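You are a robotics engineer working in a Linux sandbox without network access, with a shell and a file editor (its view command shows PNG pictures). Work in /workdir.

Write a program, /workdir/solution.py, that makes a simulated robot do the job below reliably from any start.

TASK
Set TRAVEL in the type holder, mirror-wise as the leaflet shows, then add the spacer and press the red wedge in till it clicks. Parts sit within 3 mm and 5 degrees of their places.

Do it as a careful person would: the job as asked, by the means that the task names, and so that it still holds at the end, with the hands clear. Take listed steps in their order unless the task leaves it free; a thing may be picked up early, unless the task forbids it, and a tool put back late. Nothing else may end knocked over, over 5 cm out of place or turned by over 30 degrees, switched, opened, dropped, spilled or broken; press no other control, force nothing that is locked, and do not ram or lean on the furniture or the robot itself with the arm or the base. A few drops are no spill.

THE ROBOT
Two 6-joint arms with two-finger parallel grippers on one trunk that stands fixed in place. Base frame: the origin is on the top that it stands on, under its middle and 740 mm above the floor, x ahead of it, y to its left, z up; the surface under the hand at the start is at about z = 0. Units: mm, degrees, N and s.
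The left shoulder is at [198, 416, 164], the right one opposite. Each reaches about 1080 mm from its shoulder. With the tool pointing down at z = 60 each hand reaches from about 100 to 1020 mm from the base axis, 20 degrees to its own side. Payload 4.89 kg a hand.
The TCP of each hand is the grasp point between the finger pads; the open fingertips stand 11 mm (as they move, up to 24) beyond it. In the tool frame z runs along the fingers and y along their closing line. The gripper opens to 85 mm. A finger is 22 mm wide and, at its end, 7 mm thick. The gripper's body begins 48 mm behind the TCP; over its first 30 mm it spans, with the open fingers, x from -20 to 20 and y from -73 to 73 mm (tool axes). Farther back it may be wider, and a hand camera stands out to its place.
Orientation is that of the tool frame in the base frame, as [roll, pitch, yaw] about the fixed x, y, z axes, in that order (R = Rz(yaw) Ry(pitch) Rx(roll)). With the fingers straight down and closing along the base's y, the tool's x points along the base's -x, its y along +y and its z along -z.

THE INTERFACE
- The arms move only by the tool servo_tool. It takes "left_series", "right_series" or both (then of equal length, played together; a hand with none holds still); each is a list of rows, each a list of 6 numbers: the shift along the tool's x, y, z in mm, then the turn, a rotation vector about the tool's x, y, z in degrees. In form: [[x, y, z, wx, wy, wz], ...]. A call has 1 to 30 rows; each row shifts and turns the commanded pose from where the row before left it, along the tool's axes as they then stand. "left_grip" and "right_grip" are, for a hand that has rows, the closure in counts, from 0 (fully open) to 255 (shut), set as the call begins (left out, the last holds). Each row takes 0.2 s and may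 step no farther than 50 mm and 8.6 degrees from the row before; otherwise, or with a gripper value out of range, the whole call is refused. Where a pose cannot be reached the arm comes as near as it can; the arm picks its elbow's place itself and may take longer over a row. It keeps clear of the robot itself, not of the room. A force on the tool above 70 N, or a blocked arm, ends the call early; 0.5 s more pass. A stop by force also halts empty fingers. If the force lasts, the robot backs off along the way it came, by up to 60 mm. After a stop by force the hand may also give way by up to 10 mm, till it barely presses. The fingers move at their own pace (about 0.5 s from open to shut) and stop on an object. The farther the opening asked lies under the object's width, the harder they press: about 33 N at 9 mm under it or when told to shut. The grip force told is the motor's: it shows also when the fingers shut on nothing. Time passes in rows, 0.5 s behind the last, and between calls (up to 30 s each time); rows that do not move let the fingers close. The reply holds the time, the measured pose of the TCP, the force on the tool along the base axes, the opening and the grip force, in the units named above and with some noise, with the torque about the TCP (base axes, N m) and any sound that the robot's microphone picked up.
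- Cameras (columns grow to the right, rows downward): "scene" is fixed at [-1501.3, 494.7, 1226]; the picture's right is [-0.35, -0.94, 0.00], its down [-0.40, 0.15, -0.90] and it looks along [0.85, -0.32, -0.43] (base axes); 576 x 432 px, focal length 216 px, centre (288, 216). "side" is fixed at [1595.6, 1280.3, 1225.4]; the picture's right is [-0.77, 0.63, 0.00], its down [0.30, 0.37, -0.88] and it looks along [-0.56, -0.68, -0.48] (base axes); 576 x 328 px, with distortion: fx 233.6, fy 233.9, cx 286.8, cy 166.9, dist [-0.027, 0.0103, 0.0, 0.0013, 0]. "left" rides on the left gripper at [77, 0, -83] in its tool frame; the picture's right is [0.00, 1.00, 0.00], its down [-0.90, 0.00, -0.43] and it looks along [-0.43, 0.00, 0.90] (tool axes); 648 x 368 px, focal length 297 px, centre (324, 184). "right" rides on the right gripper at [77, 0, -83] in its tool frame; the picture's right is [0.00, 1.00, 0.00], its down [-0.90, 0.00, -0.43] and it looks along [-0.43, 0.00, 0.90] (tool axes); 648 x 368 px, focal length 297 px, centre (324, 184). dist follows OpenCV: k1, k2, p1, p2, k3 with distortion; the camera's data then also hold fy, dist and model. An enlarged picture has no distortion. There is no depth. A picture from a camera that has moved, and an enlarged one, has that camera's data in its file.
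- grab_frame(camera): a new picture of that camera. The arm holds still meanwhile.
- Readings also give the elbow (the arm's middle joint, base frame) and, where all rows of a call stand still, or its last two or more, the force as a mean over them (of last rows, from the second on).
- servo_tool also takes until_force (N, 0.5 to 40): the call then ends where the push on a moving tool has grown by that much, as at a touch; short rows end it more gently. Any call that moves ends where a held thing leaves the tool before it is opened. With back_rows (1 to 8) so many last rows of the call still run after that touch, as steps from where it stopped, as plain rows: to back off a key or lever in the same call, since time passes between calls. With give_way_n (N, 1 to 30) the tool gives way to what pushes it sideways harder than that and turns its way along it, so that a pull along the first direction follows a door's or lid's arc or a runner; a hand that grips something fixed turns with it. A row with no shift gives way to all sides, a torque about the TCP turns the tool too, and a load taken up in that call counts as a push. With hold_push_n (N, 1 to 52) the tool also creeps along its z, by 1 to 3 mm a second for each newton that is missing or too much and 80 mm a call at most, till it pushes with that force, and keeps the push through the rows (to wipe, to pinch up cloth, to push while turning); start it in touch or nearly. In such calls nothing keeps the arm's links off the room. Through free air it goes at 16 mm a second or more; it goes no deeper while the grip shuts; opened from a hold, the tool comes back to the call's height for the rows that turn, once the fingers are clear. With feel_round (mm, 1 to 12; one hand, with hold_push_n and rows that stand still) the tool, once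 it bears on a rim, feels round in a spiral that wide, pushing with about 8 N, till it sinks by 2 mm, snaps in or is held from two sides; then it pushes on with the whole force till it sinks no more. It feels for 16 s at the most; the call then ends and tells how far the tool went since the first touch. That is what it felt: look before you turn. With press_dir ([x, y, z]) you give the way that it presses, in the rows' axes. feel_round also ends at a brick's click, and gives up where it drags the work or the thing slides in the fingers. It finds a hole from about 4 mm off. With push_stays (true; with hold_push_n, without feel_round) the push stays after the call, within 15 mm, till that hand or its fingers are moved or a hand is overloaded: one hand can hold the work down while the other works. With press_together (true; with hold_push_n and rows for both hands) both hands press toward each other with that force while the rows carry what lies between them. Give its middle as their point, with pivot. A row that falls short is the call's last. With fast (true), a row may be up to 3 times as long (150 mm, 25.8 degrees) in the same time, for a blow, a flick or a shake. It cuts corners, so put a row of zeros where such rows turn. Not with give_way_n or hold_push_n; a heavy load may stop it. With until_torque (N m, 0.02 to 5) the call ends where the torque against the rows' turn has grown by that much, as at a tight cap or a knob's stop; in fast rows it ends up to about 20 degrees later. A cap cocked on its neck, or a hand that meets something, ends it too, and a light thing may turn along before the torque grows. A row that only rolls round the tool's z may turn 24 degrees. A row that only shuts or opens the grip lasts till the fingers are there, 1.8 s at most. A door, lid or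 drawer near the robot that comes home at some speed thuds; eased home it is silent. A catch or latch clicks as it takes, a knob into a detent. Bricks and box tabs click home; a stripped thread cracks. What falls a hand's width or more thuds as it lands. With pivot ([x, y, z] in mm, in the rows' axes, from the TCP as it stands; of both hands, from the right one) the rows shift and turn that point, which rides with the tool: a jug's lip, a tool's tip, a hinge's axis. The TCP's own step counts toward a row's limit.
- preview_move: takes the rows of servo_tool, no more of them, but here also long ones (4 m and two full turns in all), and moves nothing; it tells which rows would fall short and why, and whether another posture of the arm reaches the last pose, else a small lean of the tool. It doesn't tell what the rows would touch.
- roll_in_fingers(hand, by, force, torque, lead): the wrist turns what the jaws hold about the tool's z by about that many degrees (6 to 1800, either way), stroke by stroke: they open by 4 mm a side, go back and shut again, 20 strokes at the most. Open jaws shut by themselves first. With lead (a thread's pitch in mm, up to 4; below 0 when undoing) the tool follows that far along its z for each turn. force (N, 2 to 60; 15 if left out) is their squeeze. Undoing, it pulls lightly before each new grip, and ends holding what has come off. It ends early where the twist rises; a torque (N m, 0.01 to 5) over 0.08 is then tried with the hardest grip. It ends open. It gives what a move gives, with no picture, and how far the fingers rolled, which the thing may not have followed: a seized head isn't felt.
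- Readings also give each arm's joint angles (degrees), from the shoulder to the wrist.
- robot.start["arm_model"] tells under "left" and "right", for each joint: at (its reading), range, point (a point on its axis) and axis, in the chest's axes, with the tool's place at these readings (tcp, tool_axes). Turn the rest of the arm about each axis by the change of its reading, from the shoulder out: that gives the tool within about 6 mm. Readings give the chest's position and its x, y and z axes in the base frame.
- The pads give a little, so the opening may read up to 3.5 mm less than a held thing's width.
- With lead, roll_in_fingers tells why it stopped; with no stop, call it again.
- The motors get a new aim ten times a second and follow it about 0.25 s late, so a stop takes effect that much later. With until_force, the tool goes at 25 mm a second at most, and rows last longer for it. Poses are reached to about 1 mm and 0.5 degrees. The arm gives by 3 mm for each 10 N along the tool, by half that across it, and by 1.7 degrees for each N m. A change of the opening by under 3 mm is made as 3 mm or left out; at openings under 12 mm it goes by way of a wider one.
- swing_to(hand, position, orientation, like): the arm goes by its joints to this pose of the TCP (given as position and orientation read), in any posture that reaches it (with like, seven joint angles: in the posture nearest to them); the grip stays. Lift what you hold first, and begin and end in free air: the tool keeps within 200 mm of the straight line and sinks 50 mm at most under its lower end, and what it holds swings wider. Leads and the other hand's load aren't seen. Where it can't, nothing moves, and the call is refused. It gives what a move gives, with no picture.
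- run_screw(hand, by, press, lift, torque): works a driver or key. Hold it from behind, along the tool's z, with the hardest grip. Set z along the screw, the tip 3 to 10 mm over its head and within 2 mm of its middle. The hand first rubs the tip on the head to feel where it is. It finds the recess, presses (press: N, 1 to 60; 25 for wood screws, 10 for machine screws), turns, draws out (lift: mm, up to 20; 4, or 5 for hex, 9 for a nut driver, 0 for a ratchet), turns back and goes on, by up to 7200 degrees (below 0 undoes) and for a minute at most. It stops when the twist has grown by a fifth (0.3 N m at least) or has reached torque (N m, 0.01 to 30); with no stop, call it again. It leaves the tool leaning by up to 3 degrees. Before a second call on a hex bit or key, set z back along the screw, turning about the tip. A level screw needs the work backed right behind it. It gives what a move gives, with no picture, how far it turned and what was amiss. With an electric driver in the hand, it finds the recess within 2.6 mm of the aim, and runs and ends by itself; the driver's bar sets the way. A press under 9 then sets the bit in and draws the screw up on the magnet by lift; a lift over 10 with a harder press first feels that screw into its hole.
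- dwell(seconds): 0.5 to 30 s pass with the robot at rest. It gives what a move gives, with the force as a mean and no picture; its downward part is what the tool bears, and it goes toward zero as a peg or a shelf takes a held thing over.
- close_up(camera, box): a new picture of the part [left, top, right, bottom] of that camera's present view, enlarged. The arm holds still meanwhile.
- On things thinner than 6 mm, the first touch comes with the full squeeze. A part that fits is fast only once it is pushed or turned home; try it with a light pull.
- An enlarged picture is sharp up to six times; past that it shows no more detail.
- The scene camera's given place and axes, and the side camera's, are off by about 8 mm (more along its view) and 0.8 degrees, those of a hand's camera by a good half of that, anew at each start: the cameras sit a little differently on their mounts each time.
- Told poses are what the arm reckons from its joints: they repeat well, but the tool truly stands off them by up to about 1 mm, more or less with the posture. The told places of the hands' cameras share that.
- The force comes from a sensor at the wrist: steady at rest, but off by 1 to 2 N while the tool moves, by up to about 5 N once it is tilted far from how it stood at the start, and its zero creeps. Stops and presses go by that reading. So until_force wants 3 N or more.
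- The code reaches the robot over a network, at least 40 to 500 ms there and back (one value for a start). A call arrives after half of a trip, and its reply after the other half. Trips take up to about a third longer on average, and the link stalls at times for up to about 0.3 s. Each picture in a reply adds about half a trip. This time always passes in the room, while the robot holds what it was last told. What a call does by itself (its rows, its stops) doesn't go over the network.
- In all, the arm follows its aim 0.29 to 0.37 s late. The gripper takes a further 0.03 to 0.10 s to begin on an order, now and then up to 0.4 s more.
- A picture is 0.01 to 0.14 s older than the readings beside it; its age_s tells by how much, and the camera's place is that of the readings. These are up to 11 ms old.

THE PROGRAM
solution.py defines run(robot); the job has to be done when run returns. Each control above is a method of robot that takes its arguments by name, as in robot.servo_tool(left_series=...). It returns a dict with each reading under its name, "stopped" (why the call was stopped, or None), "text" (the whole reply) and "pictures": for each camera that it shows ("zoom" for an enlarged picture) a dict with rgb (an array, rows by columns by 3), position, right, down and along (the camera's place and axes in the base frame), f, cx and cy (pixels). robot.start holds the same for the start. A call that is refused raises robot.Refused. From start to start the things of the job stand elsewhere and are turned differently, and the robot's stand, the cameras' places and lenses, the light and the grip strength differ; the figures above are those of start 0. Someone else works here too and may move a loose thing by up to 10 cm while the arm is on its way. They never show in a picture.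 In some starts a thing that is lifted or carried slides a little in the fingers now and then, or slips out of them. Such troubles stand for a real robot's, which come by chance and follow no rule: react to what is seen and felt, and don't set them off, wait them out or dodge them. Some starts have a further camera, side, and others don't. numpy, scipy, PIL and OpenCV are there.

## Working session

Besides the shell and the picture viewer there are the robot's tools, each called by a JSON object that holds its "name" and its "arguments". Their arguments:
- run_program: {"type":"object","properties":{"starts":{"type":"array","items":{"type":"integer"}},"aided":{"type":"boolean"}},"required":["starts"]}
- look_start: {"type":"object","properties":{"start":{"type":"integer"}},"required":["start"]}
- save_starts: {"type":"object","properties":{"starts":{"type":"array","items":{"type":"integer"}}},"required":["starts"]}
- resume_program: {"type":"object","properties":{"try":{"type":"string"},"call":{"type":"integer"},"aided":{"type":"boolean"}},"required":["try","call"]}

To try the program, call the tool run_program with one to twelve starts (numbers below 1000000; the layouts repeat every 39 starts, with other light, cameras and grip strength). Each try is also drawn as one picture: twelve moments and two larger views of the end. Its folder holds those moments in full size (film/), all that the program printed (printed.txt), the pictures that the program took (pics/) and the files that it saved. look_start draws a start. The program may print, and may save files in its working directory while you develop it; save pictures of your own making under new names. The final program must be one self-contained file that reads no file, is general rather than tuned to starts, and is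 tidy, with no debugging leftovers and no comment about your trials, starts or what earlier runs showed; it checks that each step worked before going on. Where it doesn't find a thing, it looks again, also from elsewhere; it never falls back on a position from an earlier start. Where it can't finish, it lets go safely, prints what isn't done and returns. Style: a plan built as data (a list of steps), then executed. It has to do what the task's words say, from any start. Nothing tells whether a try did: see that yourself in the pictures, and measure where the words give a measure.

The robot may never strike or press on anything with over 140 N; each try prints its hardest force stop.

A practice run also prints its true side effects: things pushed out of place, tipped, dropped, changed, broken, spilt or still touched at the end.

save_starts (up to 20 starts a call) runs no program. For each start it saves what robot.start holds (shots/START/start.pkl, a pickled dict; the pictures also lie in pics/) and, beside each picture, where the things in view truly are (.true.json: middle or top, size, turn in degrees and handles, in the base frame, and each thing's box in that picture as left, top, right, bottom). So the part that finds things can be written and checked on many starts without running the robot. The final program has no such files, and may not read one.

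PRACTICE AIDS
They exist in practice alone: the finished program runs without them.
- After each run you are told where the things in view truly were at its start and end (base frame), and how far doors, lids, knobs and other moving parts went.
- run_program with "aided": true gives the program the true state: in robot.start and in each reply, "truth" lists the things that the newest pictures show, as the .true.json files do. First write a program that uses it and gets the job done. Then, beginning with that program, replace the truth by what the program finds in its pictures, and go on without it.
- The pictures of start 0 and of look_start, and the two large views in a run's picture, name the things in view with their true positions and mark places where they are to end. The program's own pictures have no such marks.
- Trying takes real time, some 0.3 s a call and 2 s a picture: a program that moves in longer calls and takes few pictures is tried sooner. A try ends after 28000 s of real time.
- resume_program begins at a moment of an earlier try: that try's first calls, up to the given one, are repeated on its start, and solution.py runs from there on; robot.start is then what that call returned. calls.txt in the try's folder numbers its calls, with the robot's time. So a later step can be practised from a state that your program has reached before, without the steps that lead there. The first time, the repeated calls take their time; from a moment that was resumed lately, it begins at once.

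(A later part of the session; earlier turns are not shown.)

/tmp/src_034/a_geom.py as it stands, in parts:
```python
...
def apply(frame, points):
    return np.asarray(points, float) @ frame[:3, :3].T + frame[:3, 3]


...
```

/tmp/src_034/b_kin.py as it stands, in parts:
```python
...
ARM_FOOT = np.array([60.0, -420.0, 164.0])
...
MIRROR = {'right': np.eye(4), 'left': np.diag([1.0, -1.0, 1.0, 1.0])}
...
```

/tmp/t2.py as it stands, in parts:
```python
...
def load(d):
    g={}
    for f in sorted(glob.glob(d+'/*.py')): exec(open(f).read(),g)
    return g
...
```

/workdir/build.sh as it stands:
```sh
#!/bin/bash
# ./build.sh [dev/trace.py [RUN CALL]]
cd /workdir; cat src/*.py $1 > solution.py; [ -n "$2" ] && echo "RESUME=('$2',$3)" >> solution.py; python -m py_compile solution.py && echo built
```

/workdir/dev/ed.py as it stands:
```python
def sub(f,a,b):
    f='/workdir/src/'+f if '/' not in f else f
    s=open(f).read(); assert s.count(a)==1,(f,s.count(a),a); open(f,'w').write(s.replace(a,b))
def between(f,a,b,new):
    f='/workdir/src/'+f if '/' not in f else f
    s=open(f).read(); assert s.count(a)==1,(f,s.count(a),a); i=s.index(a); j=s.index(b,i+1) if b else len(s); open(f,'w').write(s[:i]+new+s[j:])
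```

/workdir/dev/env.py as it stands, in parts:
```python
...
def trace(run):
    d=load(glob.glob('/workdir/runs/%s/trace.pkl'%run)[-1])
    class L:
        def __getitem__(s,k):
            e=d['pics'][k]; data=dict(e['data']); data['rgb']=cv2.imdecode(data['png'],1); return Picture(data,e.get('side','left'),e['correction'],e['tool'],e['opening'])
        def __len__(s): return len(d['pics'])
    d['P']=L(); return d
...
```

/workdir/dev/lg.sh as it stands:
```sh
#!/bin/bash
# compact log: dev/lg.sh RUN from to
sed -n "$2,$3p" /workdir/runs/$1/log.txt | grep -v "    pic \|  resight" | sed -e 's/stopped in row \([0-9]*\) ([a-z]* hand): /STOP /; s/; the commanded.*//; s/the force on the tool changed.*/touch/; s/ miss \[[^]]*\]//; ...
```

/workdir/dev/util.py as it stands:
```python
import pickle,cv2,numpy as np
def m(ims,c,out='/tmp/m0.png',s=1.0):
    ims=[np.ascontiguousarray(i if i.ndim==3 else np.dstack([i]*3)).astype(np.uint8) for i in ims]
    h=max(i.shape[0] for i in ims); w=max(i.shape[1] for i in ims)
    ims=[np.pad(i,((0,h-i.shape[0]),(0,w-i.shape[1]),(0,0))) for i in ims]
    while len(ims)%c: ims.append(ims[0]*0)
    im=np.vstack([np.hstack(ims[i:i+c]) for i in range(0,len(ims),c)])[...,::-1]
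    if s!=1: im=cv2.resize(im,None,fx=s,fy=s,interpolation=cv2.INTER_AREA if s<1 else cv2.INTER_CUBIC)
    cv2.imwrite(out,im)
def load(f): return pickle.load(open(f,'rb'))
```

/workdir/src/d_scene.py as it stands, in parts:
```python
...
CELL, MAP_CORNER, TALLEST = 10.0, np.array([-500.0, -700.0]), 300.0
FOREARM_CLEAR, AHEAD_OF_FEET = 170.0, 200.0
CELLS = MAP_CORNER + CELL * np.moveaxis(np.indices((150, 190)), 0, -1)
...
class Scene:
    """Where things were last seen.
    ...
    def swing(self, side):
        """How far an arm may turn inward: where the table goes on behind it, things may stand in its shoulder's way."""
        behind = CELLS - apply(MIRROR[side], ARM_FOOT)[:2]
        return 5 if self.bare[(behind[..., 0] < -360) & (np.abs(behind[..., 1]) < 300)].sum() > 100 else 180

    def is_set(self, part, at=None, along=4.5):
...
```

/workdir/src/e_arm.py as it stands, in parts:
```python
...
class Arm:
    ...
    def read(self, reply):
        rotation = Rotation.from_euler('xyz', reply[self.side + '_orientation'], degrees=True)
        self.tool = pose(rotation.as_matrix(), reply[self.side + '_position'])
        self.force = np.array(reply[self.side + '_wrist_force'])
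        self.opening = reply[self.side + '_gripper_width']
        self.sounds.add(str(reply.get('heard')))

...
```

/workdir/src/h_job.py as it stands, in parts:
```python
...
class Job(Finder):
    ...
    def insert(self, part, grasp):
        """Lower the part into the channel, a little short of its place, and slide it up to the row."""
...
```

View /tmp/m0.png

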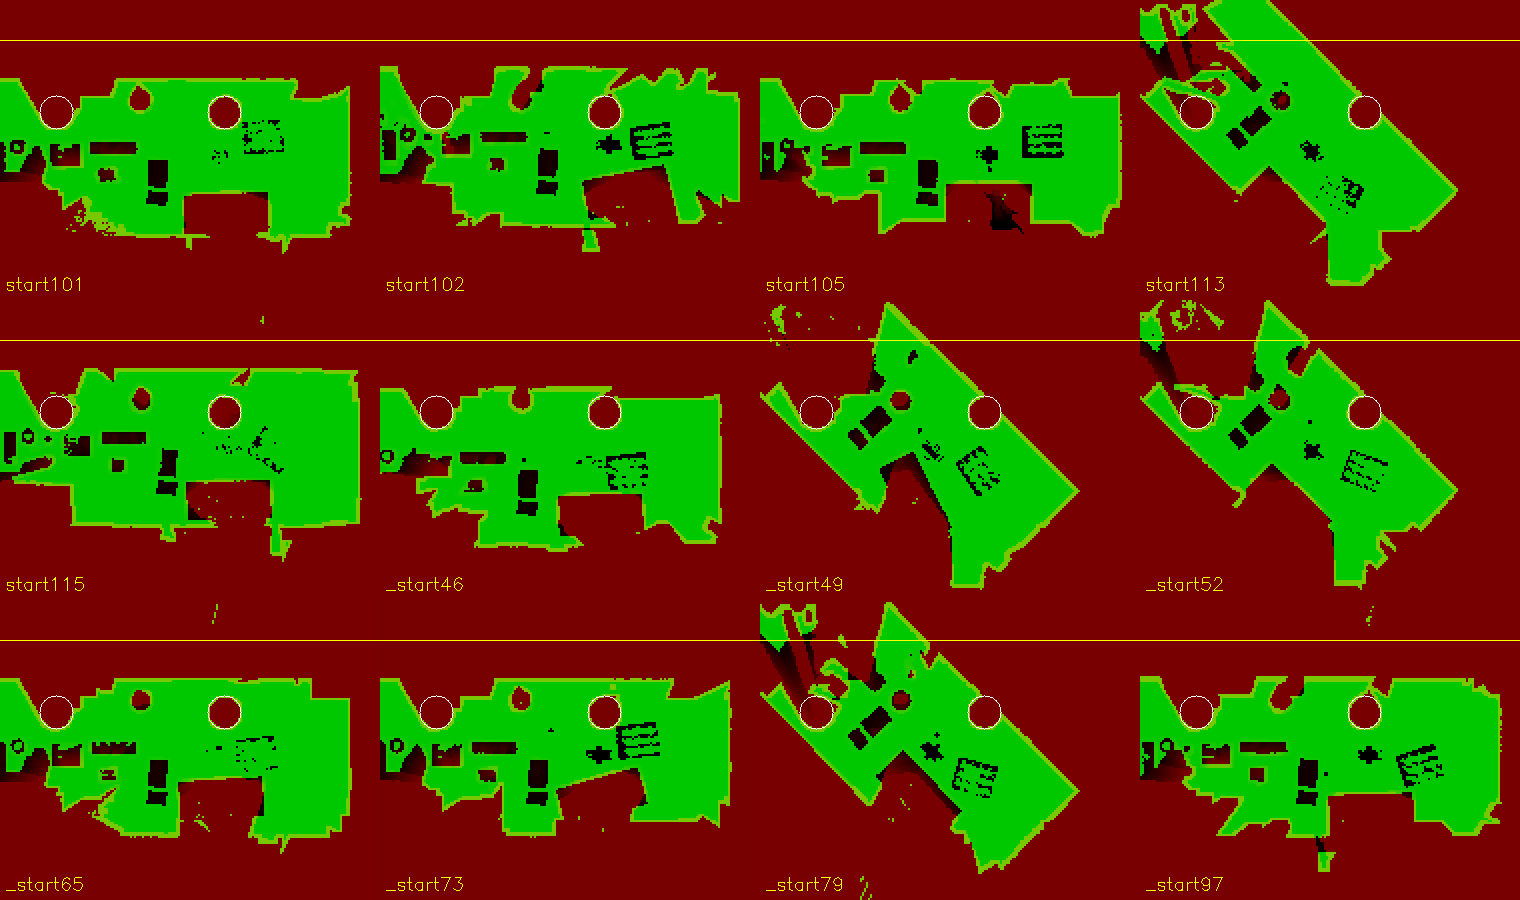

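```bash
cd /workdir; python - <<'E'
exec(open('dev/env.py').read())
import glob
rows=[]
for run in sorted(glob.glob('runs/03[0-7]_*')):
    try: d=load(run+'/trace.pkl')
    except Exception as e: continue
    if d['holder'] is None: continue
    bare=d['bare']; out=[]
    op=ndimage.binary_opening(bare,np.ones((3,3)))
    for b in (bare,op):
      for side,s in (('right',-1),('left',1)):
        out.append(int(b[(CELLS[...,0]<-260)&(CELLS[...,1]*s>20)].sum()))
    s=int(run.split('start')[1]); rows.append((abs(d['holder'][1,3]-156)<5,run,s%39,out))
    del d
for r in sorted(rows,key=lambda r:(r[0],r[3][2])): print(r)
E
```

```text
(np.False_, 'runs/030_start16', 16, [0, 12, 0, 0])
(np.False_, 'runs/030_start6', 6, [0, 0, 0, 0])
(np.False_, 'runs/030_start9', 9, [0, 38, 0, 0])
(np.False_, 'runs/031_start18', 18, [0, 0, 0, 0])
(np.False_, 'runs/031_start22', 22, [0, 0, 0, 0])
(np.False_, 'runs/031_start25', 25, [0, 18, 0, 0])
(np.False_, 'runs/031_start26', 26, [0, 0, 0, 0])
(np.False_, 'runs/031_start29', 29, [0, 0, 0, 0])
(np.False_, 'runs/031_start30', 30, [0, 0, 0, 0])
(np.False_, 'runs/031_start33', 33, [0, 0, 0, 0])
(np.False_, 'runs/033_start0', 0, [7, 0, 0, 0])
(np.False_, 'runs/033_start3', 3, [10, 23, 0, 0])
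(np.False_, 'runs/033_start32', 32, [0, 0, 0, 0])
(np.False_, 'runs/033_start34', 34, [0, 0, 0, 0])
(np.False_, 'runs/033_start36', 36, [0, 0, 0, 0])
(np.False_, 'runs/033_start37', 37, [0, 1, 0, 0])
(np.False_, 'runs/033_start7', 7, [4, 0, 0, 0])
(np.False_, 'runs/034_start2', 2, [0, 0, 0, 0])
(np.False_, 'runs/034_start37', 37, [0, 54, 0, 34])
(np.False_, 'runs/034_start4', 4, [0, 0, 0, 0])
(np.False_, 'runs/034_start6', 6, [0, 0, 0, 0])
(np.False_, 'runs/035_start48', 9, [0, 1, 0, 0])
(np.False_, 'runs/035_start58', 19, [0, 7, 0, 0])
(np.False_, 'runs/035_start61', 22, [0, 0, 0, 0])
(np.False_, 'runs/035_start62', 23, [0, 3, 0, 0])
(np.False_, 'runs/035_start63', 24, [0, 0, 0, 0])
(np.False_, 'runs/035_start64', 25, [0, 13, 0, 0])
(np.False_, 'runs/035_start66', 27, [13, 0, 0, 0])
(np.False_, 'runs/035_start68', 29, [0, 41, 0, 19])
(np.False_, 'runs/035_start76', 37, [0, 1, 0, 0])
(np.False_, 'runs/037_start101', 23, [0, 0, 0, 0])
(np.False_, 'runs/037_start102', 24, [0, 0, 0, 0])
(np.False_, 'runs/037_start105', 27, [0, 0, 0, 0])
(np.False_, 'runs/037_start115', 37, [0, 5, 0, 0])
(np.False_, 'runs/037_start46', 7, [0, 0, 0, 0])
(np.False_, 'runs/037_start65', 26, [0, 8, 0, 0])
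(np.False_, 'runs/037_start73', 34, [0, 0, 0, 0])
(np.False_, 'runs/037_start97', 19, [0, 9, 0, 0])
(np.True_, 'runs/037_start49', 10, [269, 117, 227, 117])
(np.True_, 'runs/033_start1', 1, [449, 132, 384, 132])
(np.True_, 'runs/037_start52', 13, [481, 113, 387, 111])
(np.True_, 'runs/031_start28', 28, [491, 95, 447, 95])
(np.True_, 'runs/033_start10', 10, [507, 132, 468, 132])
(np.True_, 'runs/033_start20', 20, [532, 108, 485, 108])
(np.True_, 'runs/031_start20', 20, [525, 108, 490, 108])
(np.True_, 'runs/030_start12', 12, [542, 116, 495, 114])
(np.True_, 'runs/033_start38', 38, [524, 100, 496, 99])
(np.True_, 'runs/030_start14', 14, [546, 133, 498, 133])
(np.True_, 'runs/030_start8', 8, [562, 94, 507, 92])
(np.True_, 'runs/031_start17', 17, [543, 93, 507, 91])
(np.True_, 'runs/031_start21', 21, [537, 124, 511, 122])
(np.True_, 'runs/037_start79', 1, [547, 102, 513, 102])
(np.True_, 'runs/035_start44', 5, [544, 75, 516, 75])
(np.True_, 'runs/030_start11', 11, [543, 126, 518, 124])
(np.True_, 'runs/030_start15', 15, [536, 101, 525, 99])
(np.True_, 'runs/033_start13', 13, [585, 89, 536, 88])
(np.True_, 'runs/031_start31', 31, [627, 118, 556, 118])
(np.True_, 'runs/036_start40', 1, [606, 118, 578, 118])
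(np.True_, 'runs/034_start8', 8, [695, 96, 652, 92])
(np.True_, 'runs/037_start113', 35, [1085, 120, 1059, 120])
(np.True_, 'runs/035_start74', 35, [1101, 130, 1071, 130])
```

```bash
cd /workdir; python - <<'E'
import sys; sys.path.insert(0,'dev')
from ed import sub
sub('d_scene.py',"""        behind = CELLS - apply(MIRROR[side], ARM_FOOT)[:2]
        return 5 if self.bare[(behind[..., 0] < -360) & (np.abs(behind[..., 1]) < 300)].sum() > 100 else 180
""","""        inward = CELLS[self.bare & (CELLS[..., 0] < BEHIND_FEET), 1] * MIRROR[side][1, 1]
        return 5 if (inward < 0).sum() > max((inward > 0).sum(), 100) else 180
""")
sub('d_scene.py',"FOREARM_CLEAR, AHEAD_OF_FEET = 170.0, 200.0","FOREARM_CLEAR, AHEAD_OF_FEET, BEHIND_FEET = 170.0, 200.0, -260.0")
E
grep -n "TROUBLE\|STEP\|next_move" runs/037_start115/log.txt | sed -n '20,200p' | cut -c1-220
```

```text
520: 543.4    next_move  -> [right,[330.  270.    0.1][   0.    0. -120.],G([-3.5  0.  37.2][180.   0.   0.] w17 c0),None]
549: 576.1 STEP set the A call 289
551: 576.4    next_move  -> [left,[316.2 680.8   5.2][ 0.   0.  57.5],G([ 0.   0.  32.2][180.   0.  90.] w17 c0),[330.  270.    0.1][  0.   0. 120.]]
579: 608.6 STEP set the A call 306
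581: 608.7    next_move  -> [right,[330.  270.    0.1][  0.   0. 120.],G([ 1.2  0.  38.4][180. -20. 180.] w17 c20),None]
611: 644.5 STEP set the V call 325
613: 644.7    next_move  -> [left,[221.2 691.8   5.2][   0.     0.  -122.8],G([ 0.   0.  32.2][180.   0.  90.] w16 c0),[330.  270.    0.1][  0.   0. 120.]]
641: 678.7 STEP set the V call 342
643: 678.7    next_move  -> [right,[330.  270.    0.1][  0.   0. 120.],G([ 2.6  0.  38. ][180. -30. 180.] w17 c33),None]
674: 717.1 STEP set the E call 362
676: 717.4    next_move  -> [left,[293.6 645.5   5.3][   0.     0.  -122.6],G([ 0.   0.  32.1][180.   0. -90.] w15 c0),[330.  270.    0.1][  0.   0. -90.]]
690: 734.4 TROUBLE set the E stopped in row 6 (left hand): the held thing left the tool; the commanded pose is now the measured one
691: 734.4 STEP recover call 371
696: 735.8 STEP set the E call 373
721: 762.7    next_move  -> [left,[296.  645.9   5.1][   0.     0.  -120.8],G([ 0.   0.  32.1][180.   0. -90.] w15 c0),[330.  270.    0.1][  0.   0. -90.]]
747: 791.0 STEP set the E call 406
749: 791.0    next_move  -> [right,[330.  270.    0.1][  0.   0. -90.],G([ 3.   0.  36.8][180. -40. 180.] w17 c45),None]
778: 819.6 STEP set the L call 424
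780: 819.7    next_move  -> [left,[280.1 703.9   5.3][  0.    0.  -32.6],G([ 0.   0.  32.1][180.   0.  90.] w14 c0),[330.  270.    0.1][  0.   0. 120.]]
809: 856.5 STEP set the L call 442
811: 856.5    next_move  -> [right,[330.  270.    0.1][  0.   0. 120.],G([ 2.7  0.  36.7][180. -40. 180.] w17 c46),None]
828: 879.9 TROUBLE set the L stopped in row 12 (right hand): the held thing left the tool; the commanded pose is now the measured one
829: 879.9 STEP recover call 453
834: 881.5 STEP set the L call 455
872: 914.4    next_move  -> [right,[388.7 317.   23.2][180.    0.  -83.2],G([ 0.  17.1 -6.1][  0.  45. -90.] w14 c45),[109.  220.    8.6][90.  0. 90.]]
898: 945.0 STEP set the L call 490
900: 945.2    next_move  -> [left,[109.  220.    8.6][90.  0. 90.],G([ 0.  17.1 28.1][180.  45.  90.] w14 c45),[120.  220.    0.1][  0.   0. 180.]]
916: 964.3 TROUBLE set the L stopped in row 13 (left hand): the held thing left the tool; the commanded pose is now the measured one
917: 964.3 STEP recover call 500
922: 965.8 STEP set the L call 502
949:1049.0    next_move  -> [right,[168.2 395.2   8.4][-88.3   0.2   8.7],G([ 11.4 -24.9  10. ][-87.9   8.6  24.8] w26 c177),[336.7 451.7   8.7][ -88.3    0.2 -171.3]]
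955:1073.6 TROUBLE set the L the arm cannot get there
956:1073.6 STEP recover call 526
959:1074.5 STEP set the L call 527
961:1157.3    next_move  -> [right,[168.2 395.2   8.4][-88.3   0.2   8.7],G([  8.6 -18.8  12.5][-94.3  -5.   25.1] w26 c180),[342.3 451.1   8.7][-88.3   0.2 158.7]]
966:1177.5 TROUBLE set the L the arm cannot get there
967:1177.5 STEP recover call 530
970:1178.0 STEP set the L call 531
972:1291.7    next_move  -> [right,[168.2 395.2   8.4][-88.3   0.2   8.7],G([  3.3 -24.6  10.3][-81.2  22.1  26.2] w28 c152),[336.7 451.7   8.7][ -88.3    0.2 -171.3]]
975:1310.0 TROUBLE set the L the arm cannot get there
976:1310.0 STEP recover call 532
979:1310.9 STEP set the L call 533
981:1467.6    next_move  -> [right,[168.2 395.2   8.4][-88.3   0.2   8.7],G([  1.7 -21.6  10.2][-73.1  35.4  29.6] w28 c122),[340.  430.    8.7][-88.3   0.2   8.7]]
985:1485.3 TROUBLE set the L the arm cannot get there
986:1485.3 STEP recover call 535
989:1485.9 STEP set the L call 536
991:1647.3    next_move  -> [right,[168.2 395.2   8.4][-88.3   0.2   8.7],G([  2.3 -21.7  11.3][-87.9   8.6  24.8] w26 c182),[336.7 451.7   8.7][ -88.3    0.2 -171.3]]
995:1663.0 TROUBLE set the L the arm cannot get there
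996:1663.0 STEP recover call 538
999:1663.5 STEP set the L call 539
1001:1811.7    next_move  -> [right,[168.2 395.2   8.4][-88.3   0.2   8.7],G([ 11.4 -21.6   9.9][-85.1   7.4  45. ] w26 c192),[328.1 444.9   8.7][ -88.3    0.2 -111.3]]
1005:1826.5 TROUBLE set the L the arm cannot get there
1006:1826.5 STEP recover call 541
1009:1827.0 STEP set the L call 542
1011:1971.4    next_move  -> [right,[168.2 395.2   8.4][-88.3   0.2   8.7],G([ 11.4 -21.6   9.9][  85.1   -7.4 -135. ] w26 c192),[331.5 449.5   8.7][ -88.3    0.2 -141.3]]
1017:1990.0 TROUBLE set the L the arm cannot get there
1018:1990.0 STEP recover call 546
1021:1990.8 STEP set the L call 547
1023:2157.9    next_move  -> [left,[168.2 395.2   8.4][-88.3   0.2   8.7],G([ 11.4 -21.6   9.9][-85.1   7.4  45. ] w26 c192),[340.  430.    8.7][-88.3   0.2   8.7]]
1031:2188.2 TROUBLE set the L the arm cannot get there
1032:2188.2 STEP recover call 553
1035:2188.9 STEP set the L call 554
1037:2313.5    next_move  -> [left,[168.2 395.2   8.4][-88.3   0.2   8.7],G([ 11.4 -21.6   9.9][  85.1   -7.4 -135. ] w26 c192),[340.  430.    8.7][-88.3   0.2   8.7]]
1042:2335.4 TROUBLE set the L the arm cannot get there
1043:2335.4 STEP recover call 557
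1046:2336.1 STEP set the L call 558
1048:2462.9    next_move  -> None
1050:2462.9 TROUBLE set the L no grip will take it to its place
1051:2462.9 STEP recover call 558
1054:2476.8 STEP set the L call 559
1080:2532.5    next_move  -> [right,[168.  395.1   8. ][-88.3   0.3   8.5],G([ 11.4 -25.2  10. ][-88.    8.4  24.7] w26 c179),[336.8 451.7   8.7][ -88.3    0.3 -171.5]]
1086:2554.3 TROUBLE set the L the arm cannot get there
1087:2554.3 STEP recover call 582
1090:2555.0 STEP set the L call 583
1092:2604.7    next_move  -> [right,[168.  395.1   8. ][-88.3   0.3   8.5],G([  8.6 -18.8  12.6][-94.3  -5.2  25. ] w26 c179),[342.4 451.1   8.7][-88.3   0.3 158.5]]
1097:2623.1 TROUBLE set the L the arm cannot get there
1098:2623.1 STEP recover call 586
1101:2623.7 STEP set the L call 587
1103:2694.2    next_move  -> [right,[168.  395.1   8. ][-88.3   0.3   8.5],G([  3.5 -25.   10.2][-81.2  21.9  26.1] w28 c153),[336.8 451.7   8.7][ -88.3    0.3 -171.5]]
1108:2712.2 TROUBLE set the L the arm cannot get there
1109:2712.2 STEP recover call 590
1112:2712.9 STEP set the L call 591
1114:2790.3    next_move  -> [right,[168.  395.1   8. ][-88.3   0.3   8.5],G([  3.8 -25.1  12.4][-95.6  -7.8  25.2] w27 c181),[342.4 451.1   8.7][-88.3   0.3 158.5]]
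1119:2808.0 TROUBLE set the L the arm cannot get there
1120:2808.0 STEP recover call 594
1123:2808.6 STEP set the L call 595
1125:2906.5    next_move  -> [right,[168.  395.1   8. ][-88.3   0.3   8.5],G([  2.5 -23.7   9.7][-73.2  35.2  29.5] w28 c123),[340.  430.    8.7][-88.3   0.3   8.5]]
1129:2922.5 TROUBLE set the L the arm cannot get there
1130:2922.5 STEP recover call 597
1133:2923.0 STEP set the L call 598
1135:3031.5    next_move  -> [right,[168.  395.1   8. ][-88.3   0.3   8.5],G([  2.3 -21.7  11.3][-88.    8.4  24.7] w26 c183),[336.8 451.7   8.7][ -88.3    0.3 -171.5]]
1139:3048.1 TROUBLE set the L the arm cannot get there
1140:3048.1 STEP recover call 600
1143:3048.7 STEP set the L call 601
1145:3172.5    next_move  -> [right,[168.  395.1   8. ][-88.3   0.3   8.5],G([ 11.7 -22.    9.9][  85.2   -7.2 -135.1] w26 c193),[331.5 449.5   8.7][ -88.3    0.3 -141.5]]
1150:3196.8 TROUBLE set the L the arm cannot get there
1151:3196.8 STEP recover call 604
1154:3197.5 STEP take the hands clear call 605
```

View /workdir/runs/037_start115/film.png

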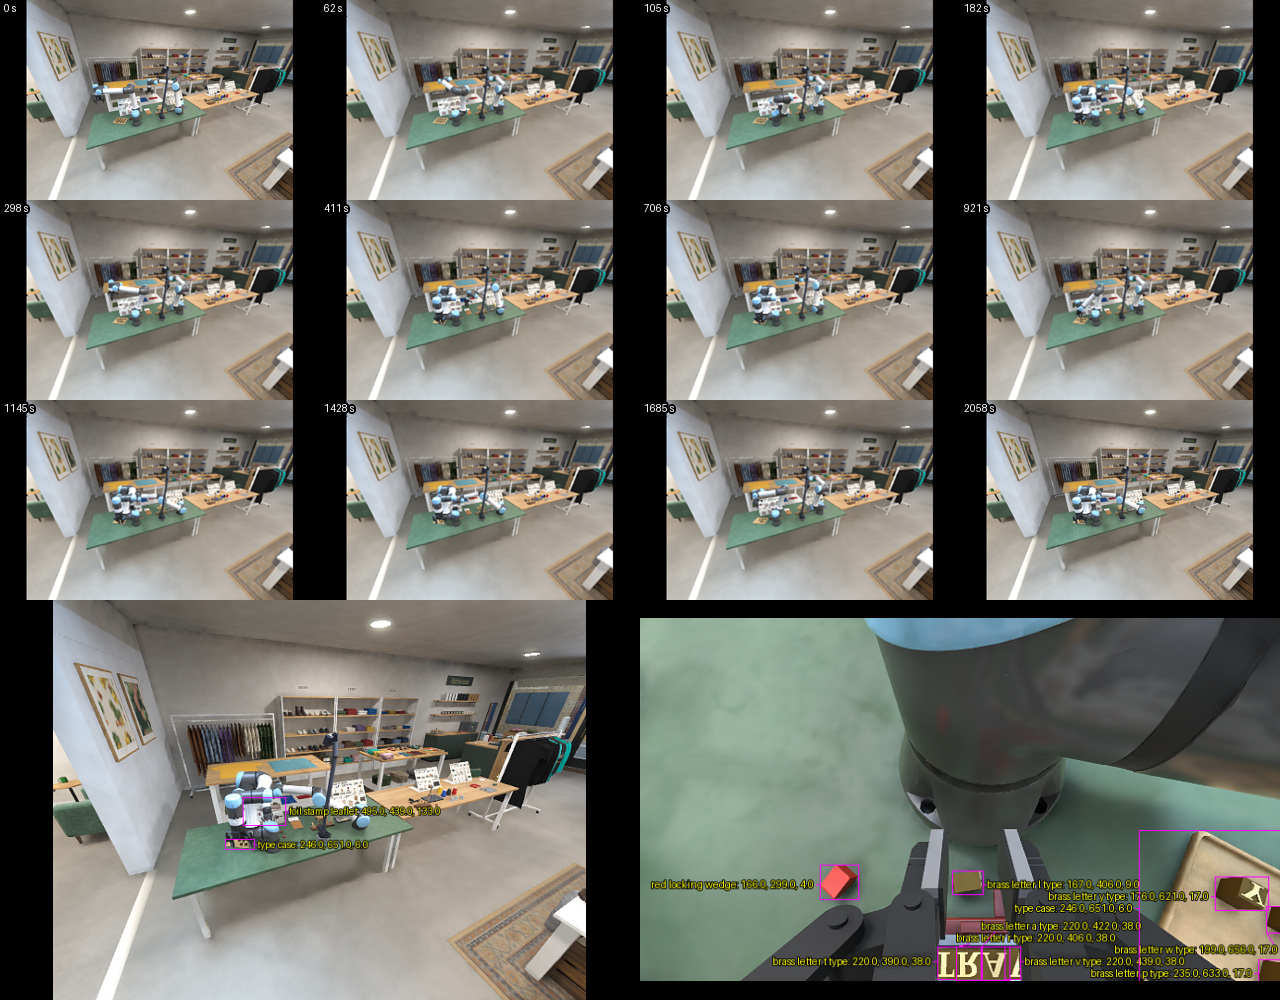

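```bash
cd /workdir; dev/lg.sh 037_start115 898 975; dev/lg.sh 037_start115 1023 1031
```

```text
 945.0 STEP set the L call 490
 945.0 advance L
 945.2 next_move -> [left,[109 220 8.6][90 0 90],G([0 17.1 28.1][180 45 90] w14 c45),[120 220 0.1][0 0 180]]
 949.0 send right 30 -> [419.4 -263.6 370.5][-175.7 0.6 -179.9] F [0.4 0.1 0 ] w 21.2 
 949.9 send right 3 -> [398.6 -301 400.4][-179.9 0.3 179.7] F [0.8 0.1 0 ] w 21.2 
 949.9 pick L [109 220 8.6][90 0 90] G([0 17.1 28.1][180 45 90] w14 c45)
 953.7 send left 30 open 22.35 -> [251.7 685 343.4][-175.6 -20.6 -97.6] F [-1.7 1.5 -0.2] w 21.2 
 957.3 send left 30 open 22.35 -> [137.3 220.1 76.4][-179.8 -45.2 179.9] F [1 -1 -1.7] w 21.2 
 957.9 confirms pic180 L Fit([107.8 219.6 8.6][90 0 90.2] 1.00 46) leg 0.00 True 
 957.9 confirms pic180 L Fit([107.8 219.6 8.6][90 0 90.2] 1.00 46) leg 0.00 True 
 958.6 send left 2 -> [136.2 219.5 56.1][-179.8 -45.1 179.9] F [1.1 -1.6 -1 ] w 21.2 
 959.6 send left 7 {'uf': 5} -> [136.4 219.6 25.9][-179.8 -45 179.9] F [1 -1.2 -1.7] w 21.2 
 960.3 send left 1 open 2.3499999999999996 -> [136.4 219.6 26 ][-179.8 -45 179.9] F [1.1 -1.1 -1.4] w 14.4 
 961.9 send left 6 -> [134.7 219.5 75.7][-179.8 -45 179.9] F [1.5 -1.1 -3 ] w 14.4 
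 961.9 put_down L G([0 17.1 28.1][180 45 90] w14 c45) [120 220 0.1][0 0 180]
 964.3 send left 27 -> [121.4 229.9 76.7][137.6 -7.6 -137.8] F [1.3 -2.2 -0.1] w 2.0 STOP the held thing left the tool
 964.3 TROUBLE set the L STOP the held thing left the tool
 964.3 STEP recover call 500
 964.3 recover 
 964.3 lose L [121.4 229.9 76.7] [107.79 219.61 8.58]
 965.0 send left 1 open 21.35 -> [121.4 230 76.6][137.6 -7.6 -137.8] F [1.7 -2.1 0 ] w 21.2 
 965.8 send left 3 -> [121.4 230.1 110.8][137.7 -7.6 -137.9] F [1.3 -2.3 -1.3] w 21.2 
 965.8 STEP set the L call 502
 965.8 advance L
 965.8 find L [[121.4 229.9 10.13],[107.79 219.61 10.13]]
 969.5 send left 30 -> [164.2 226.7 175.3][-169 0.6 56.4] F [-0.7 -0.7 -0.6] w 21.2 
 971.0 send left 11 -> [173.5 229.9 197.7][-179.8 -0 0.3] F [-1.3 -0.6 -0.2] w 21.2 
 971.7 send left 1 open 85.0 -> [173.5 229.9 197.6][-179.8 0 -0.1] F [-1.1 -0.4 -0.3] w 85.2 
 974.3 hints pic181 L -> [[0.79,[166.63 405.23 8.55]],[0.40,[166.65 37.41 16.93]]]
 974.3 inspect L [166.63 405.23 8.55]
 977.9 send left 30 open 85.0 -> [201.8 359.4 218.9][-171.4 -18.8 119 ] F [0.6 -1.5 -0.7] w 85.2 
 979.0 send left 5 open 85.0 -> [195.5 388.3 200.2][-180 -25.7 150 ] F [0.7 -1.1 -0.7] w 85.2 
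 983.8 send left 30 open 85.0 -> [218.2 316.2 220.5][179.9 16 -59.9] F [-0.3 -0.3 0 ] w 85.2 
 984.5 send left 2 open 85.0 -> [218.3 316.7 173.9][179.9 16.1 -60 ] F [-0.1 -0.9 -0.1] w 85.2 
 987.1 send left 8 open 85.0 -> [255.5 354.3 174.6][179.9 15.7 -30.1] F [0.5 -1.2 -0.8] w 85.2 
 990.9 send left 18 open 85.0 -> [255.5 456.5 174.1][179.9 16 29.9] F [-0.6 0.3 -0.7] w 85.2 
 998.6 confirms pic185 L Fit([168.2 395.2 8.4][-88.3 0.2 8.7] 0.86 276) leg 0.00 True 
 998.6 read_letters pic190
1049.0 next_move -> [right,[168.2 395.2 8.4][-88.3 0.2 8.7],G([11.4 -24.9 10 ][-87.9 8.6 24.8] w26 c177),[336.7 451.7 8.7][-88.3 0.2 -171.3]]
1066.8 send left 30 -> [-308.6 674.4 372.6][179.9 -0.3 -20.2] F [-0.6 0.5 0 ] w 85.2 
1067.7 send left 3 -> [-335.1 650.5 379.7][-179.8 -0.1 -22.1] F [-0.3 0.5 -0.1] w 85.2 
1067.7 pick L [168.2 395.2 8.4][-88.3 0.2 8.7] G([11.4 -24.9 10 ][-87.9 8.6 24.8] w26 c177)
1071.8 send right 30 -> [171 292.4 147.8][169.1 10.8 -65.2] F [0.6 1.3 0 ] w 21.2 
1073.6 send right 13 -> [179.9 405.8 92.7][179.9 25.1 -0.4] F [0 1.5 0.3] w 21.2 
1073.6 TROUBLE set the L the arm cannot get there
1073.6 STEP recover call 526
1073.6 recover 
1074.5 send right 2 -> [179.8 405.9 110.2][179.9 25 -0.4] F [0.2 1.7 -0.6] w 21.2 
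1074.5 STEP set the L call 527
1074.5 advance L
1157.3 next_move -> [right,[168.2 395.2 8.4][-88.3 0.2 8.7],G([8.6 -18.8 12.5][-94.3 -5 25.1] w26 c180),[342.3 451.1 8.7][-88.3 0.2 158.7]]
1157.3 pick L [168.2 395.2 8.4][-88.3 0.2 8.7] G([8.6 -18.8 12.5][-94.3 -5 25.1] w26 c180)
1172.3 send right 5 -> [177.6 407.9 94.1][180 25 7.3] F [0.5 1.4 -0.2] w 21.2 
1173.0 send right 2 -> [180.1 405.4 110.2][179.9 25 0 ] F [0.1 1.4 -0.9] w 21.2 
1177.5 send right 20 -> [175.2 408.8 96.6][179.9 24.8 15 ] F [0.4 1.4 -1.3] w 21.2 
1177.5 TROUBLE set the L the arm cannot get there
1177.5 STEP recover call 530
1177.5 recover 
1178.0 send right 1 -> [175.2 408.8 110.6][180 24.8 15 ] F [-0.2 0.7 -0.4] w 21.2 
1178.0 STEP set the L call 531
1178.0 advance L
1291.7 next_move -> [right,[168.2 395.2 8.4][-88.3 0.2 8.7],G([3.3 -24.6 10.3][-81.2 22.1 26.2] w28 c152),[336.7 451.7 8.7][-88.3 0.2 -171.3]]
1291.7 pick L [168.2 395.2 8.4][-88.3 0.2 8.7] G([3.3 -24.6 10.3][-81.2 22.1 26.2] w28 c152)
1310.0 send right 28 -> [169.5 404.8 95 ][-179.9 24.9 -15 ] F [0.7 1.8 -0.5] w 21.2 
1310.0 TROUBLE set the L the arm cannot get there
2157.9 next_move -> [left,[168.2 395.2 8.4][-88.3 0.2 8.7],G([11.4 -21.6 9.9][-85.1 7.4 45 ] w26 c192),[340 430 8.7][-88.3 0.2 8.7]]
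2171.4 send right 2 {'uf': 10} -> [194.6 401.7 131 ][177.5 -42.4 -178.3] F [-0.2 3.1 -1.2] w 21.2 
2174.8 send right 30 -> [449 -217.7 380 ][175.7 -1.4 -179.5] F [-0.1 0.8 -0.3] w 21.2 
2175.8 send right 5 -> [399.5 -299.2 399.9][179.8 -0.2 179.8] F [0.2 0.6 -1.1] w 21.2 
2175.8 pick L [168.2 395.2 8.4][-88.3 0.2 8.7] G([11.4 -21.6 9.9][-85.1 7.4 45 ] w26 c192)
2184.8 send left 30 open 34.385646378071456 -> [227.7 557.6 222.1][157 26.8 -9.2] F [0 0.4 -1.7] w 34.0 
2185.7 send left 4 open 34.385646378071456 -> [218.4 463.5 156.9][166.2 38.7 -6.4] F [0.7 -0.3 -1.5] w 34.0 
2188.2 send left 4 open 34.385646378071456 {'uf': 10} -> [178.1 405.8 90.9][179.9 44.6 -0.3] F [1.4 -0.9 -0.8] w 34.0 
2188.2 TROUBLE set the L the arm cannot get there
```

```bash
cd /workdir; ./build.sh dev/trace.py; python - <<'E'
exec(open('dev/env.py').read())
for run in sorted(glob.glob('runs/037_*'))+sorted(glob.glob('runs/035_*')):
    try: d=load(run+'/trace.pkl')
    except Exception as e: continue
    sc=Scene(); sc.bare=d['bare']; print(run,d['holder'][:2,3].round(),{s:sc.swing(s) for s in MIRROR})
E
```

```text
built
runs/037_start101 [270. 391.] {'right': 180, 'left': 180}
runs/037_start102 [219. 440.] {'right': 180, 'left': 180}
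runs/037_start105 [271. 440.] {'right': 180, 'left': 180}
runs/037_start113 [254. 155.] {'right': 5, 'left': 180}
runs/037_start115 [220. 441.] {'right': 180, 'left': 180}
runs/037_start46 [319. 340.] {'right': 180, 'left': 180}
runs/037_start49 [255. 157.] {'right': 5, 'left': 180}
runs/037_start52 [254. 156.] {'right': 5, 'left': 180}
runs/037_start65 [269. 390.] {'right': 180, 'left': 180}
runs/037_start73 [270. 391.] {'right': 180, 'left': 180}
runs/037_start79 [254. 156.] {'right': 5, 'left': 180}
runs/037_start97 [268. 440.] {'right': 180, 'left': 180}
runs/035_start44 [255. 156.] {'right': 5, 'left': 180}
runs/035_start48 [320. 340.] {'right': 180, 'left': 180}
runs/035_start58 [269. 439.] {'right': 180, 'left': 180}
runs/035_start61 [270. 341.] {'right': 180, 'left': 180}
runs/035_start62 [271. 390.] {'right': 180, 'left': 180}
runs/035_start63 [220. 441.] {'right': 180, 'left': 180}
runs/035_start64 [269. 390.] {'right': 180, 'left': 180}
runs/035_start66 [271. 441.] {'right': 180, 'left': 180}
runs/035_start68 [270. 391.] {'right': 180, 'left': 180}
runs/035_start74 [253. 156.] {'right': 5, 'left': 180}
runs/035_start76 [220. 439.] {'right': 180, 'left': 180}
```

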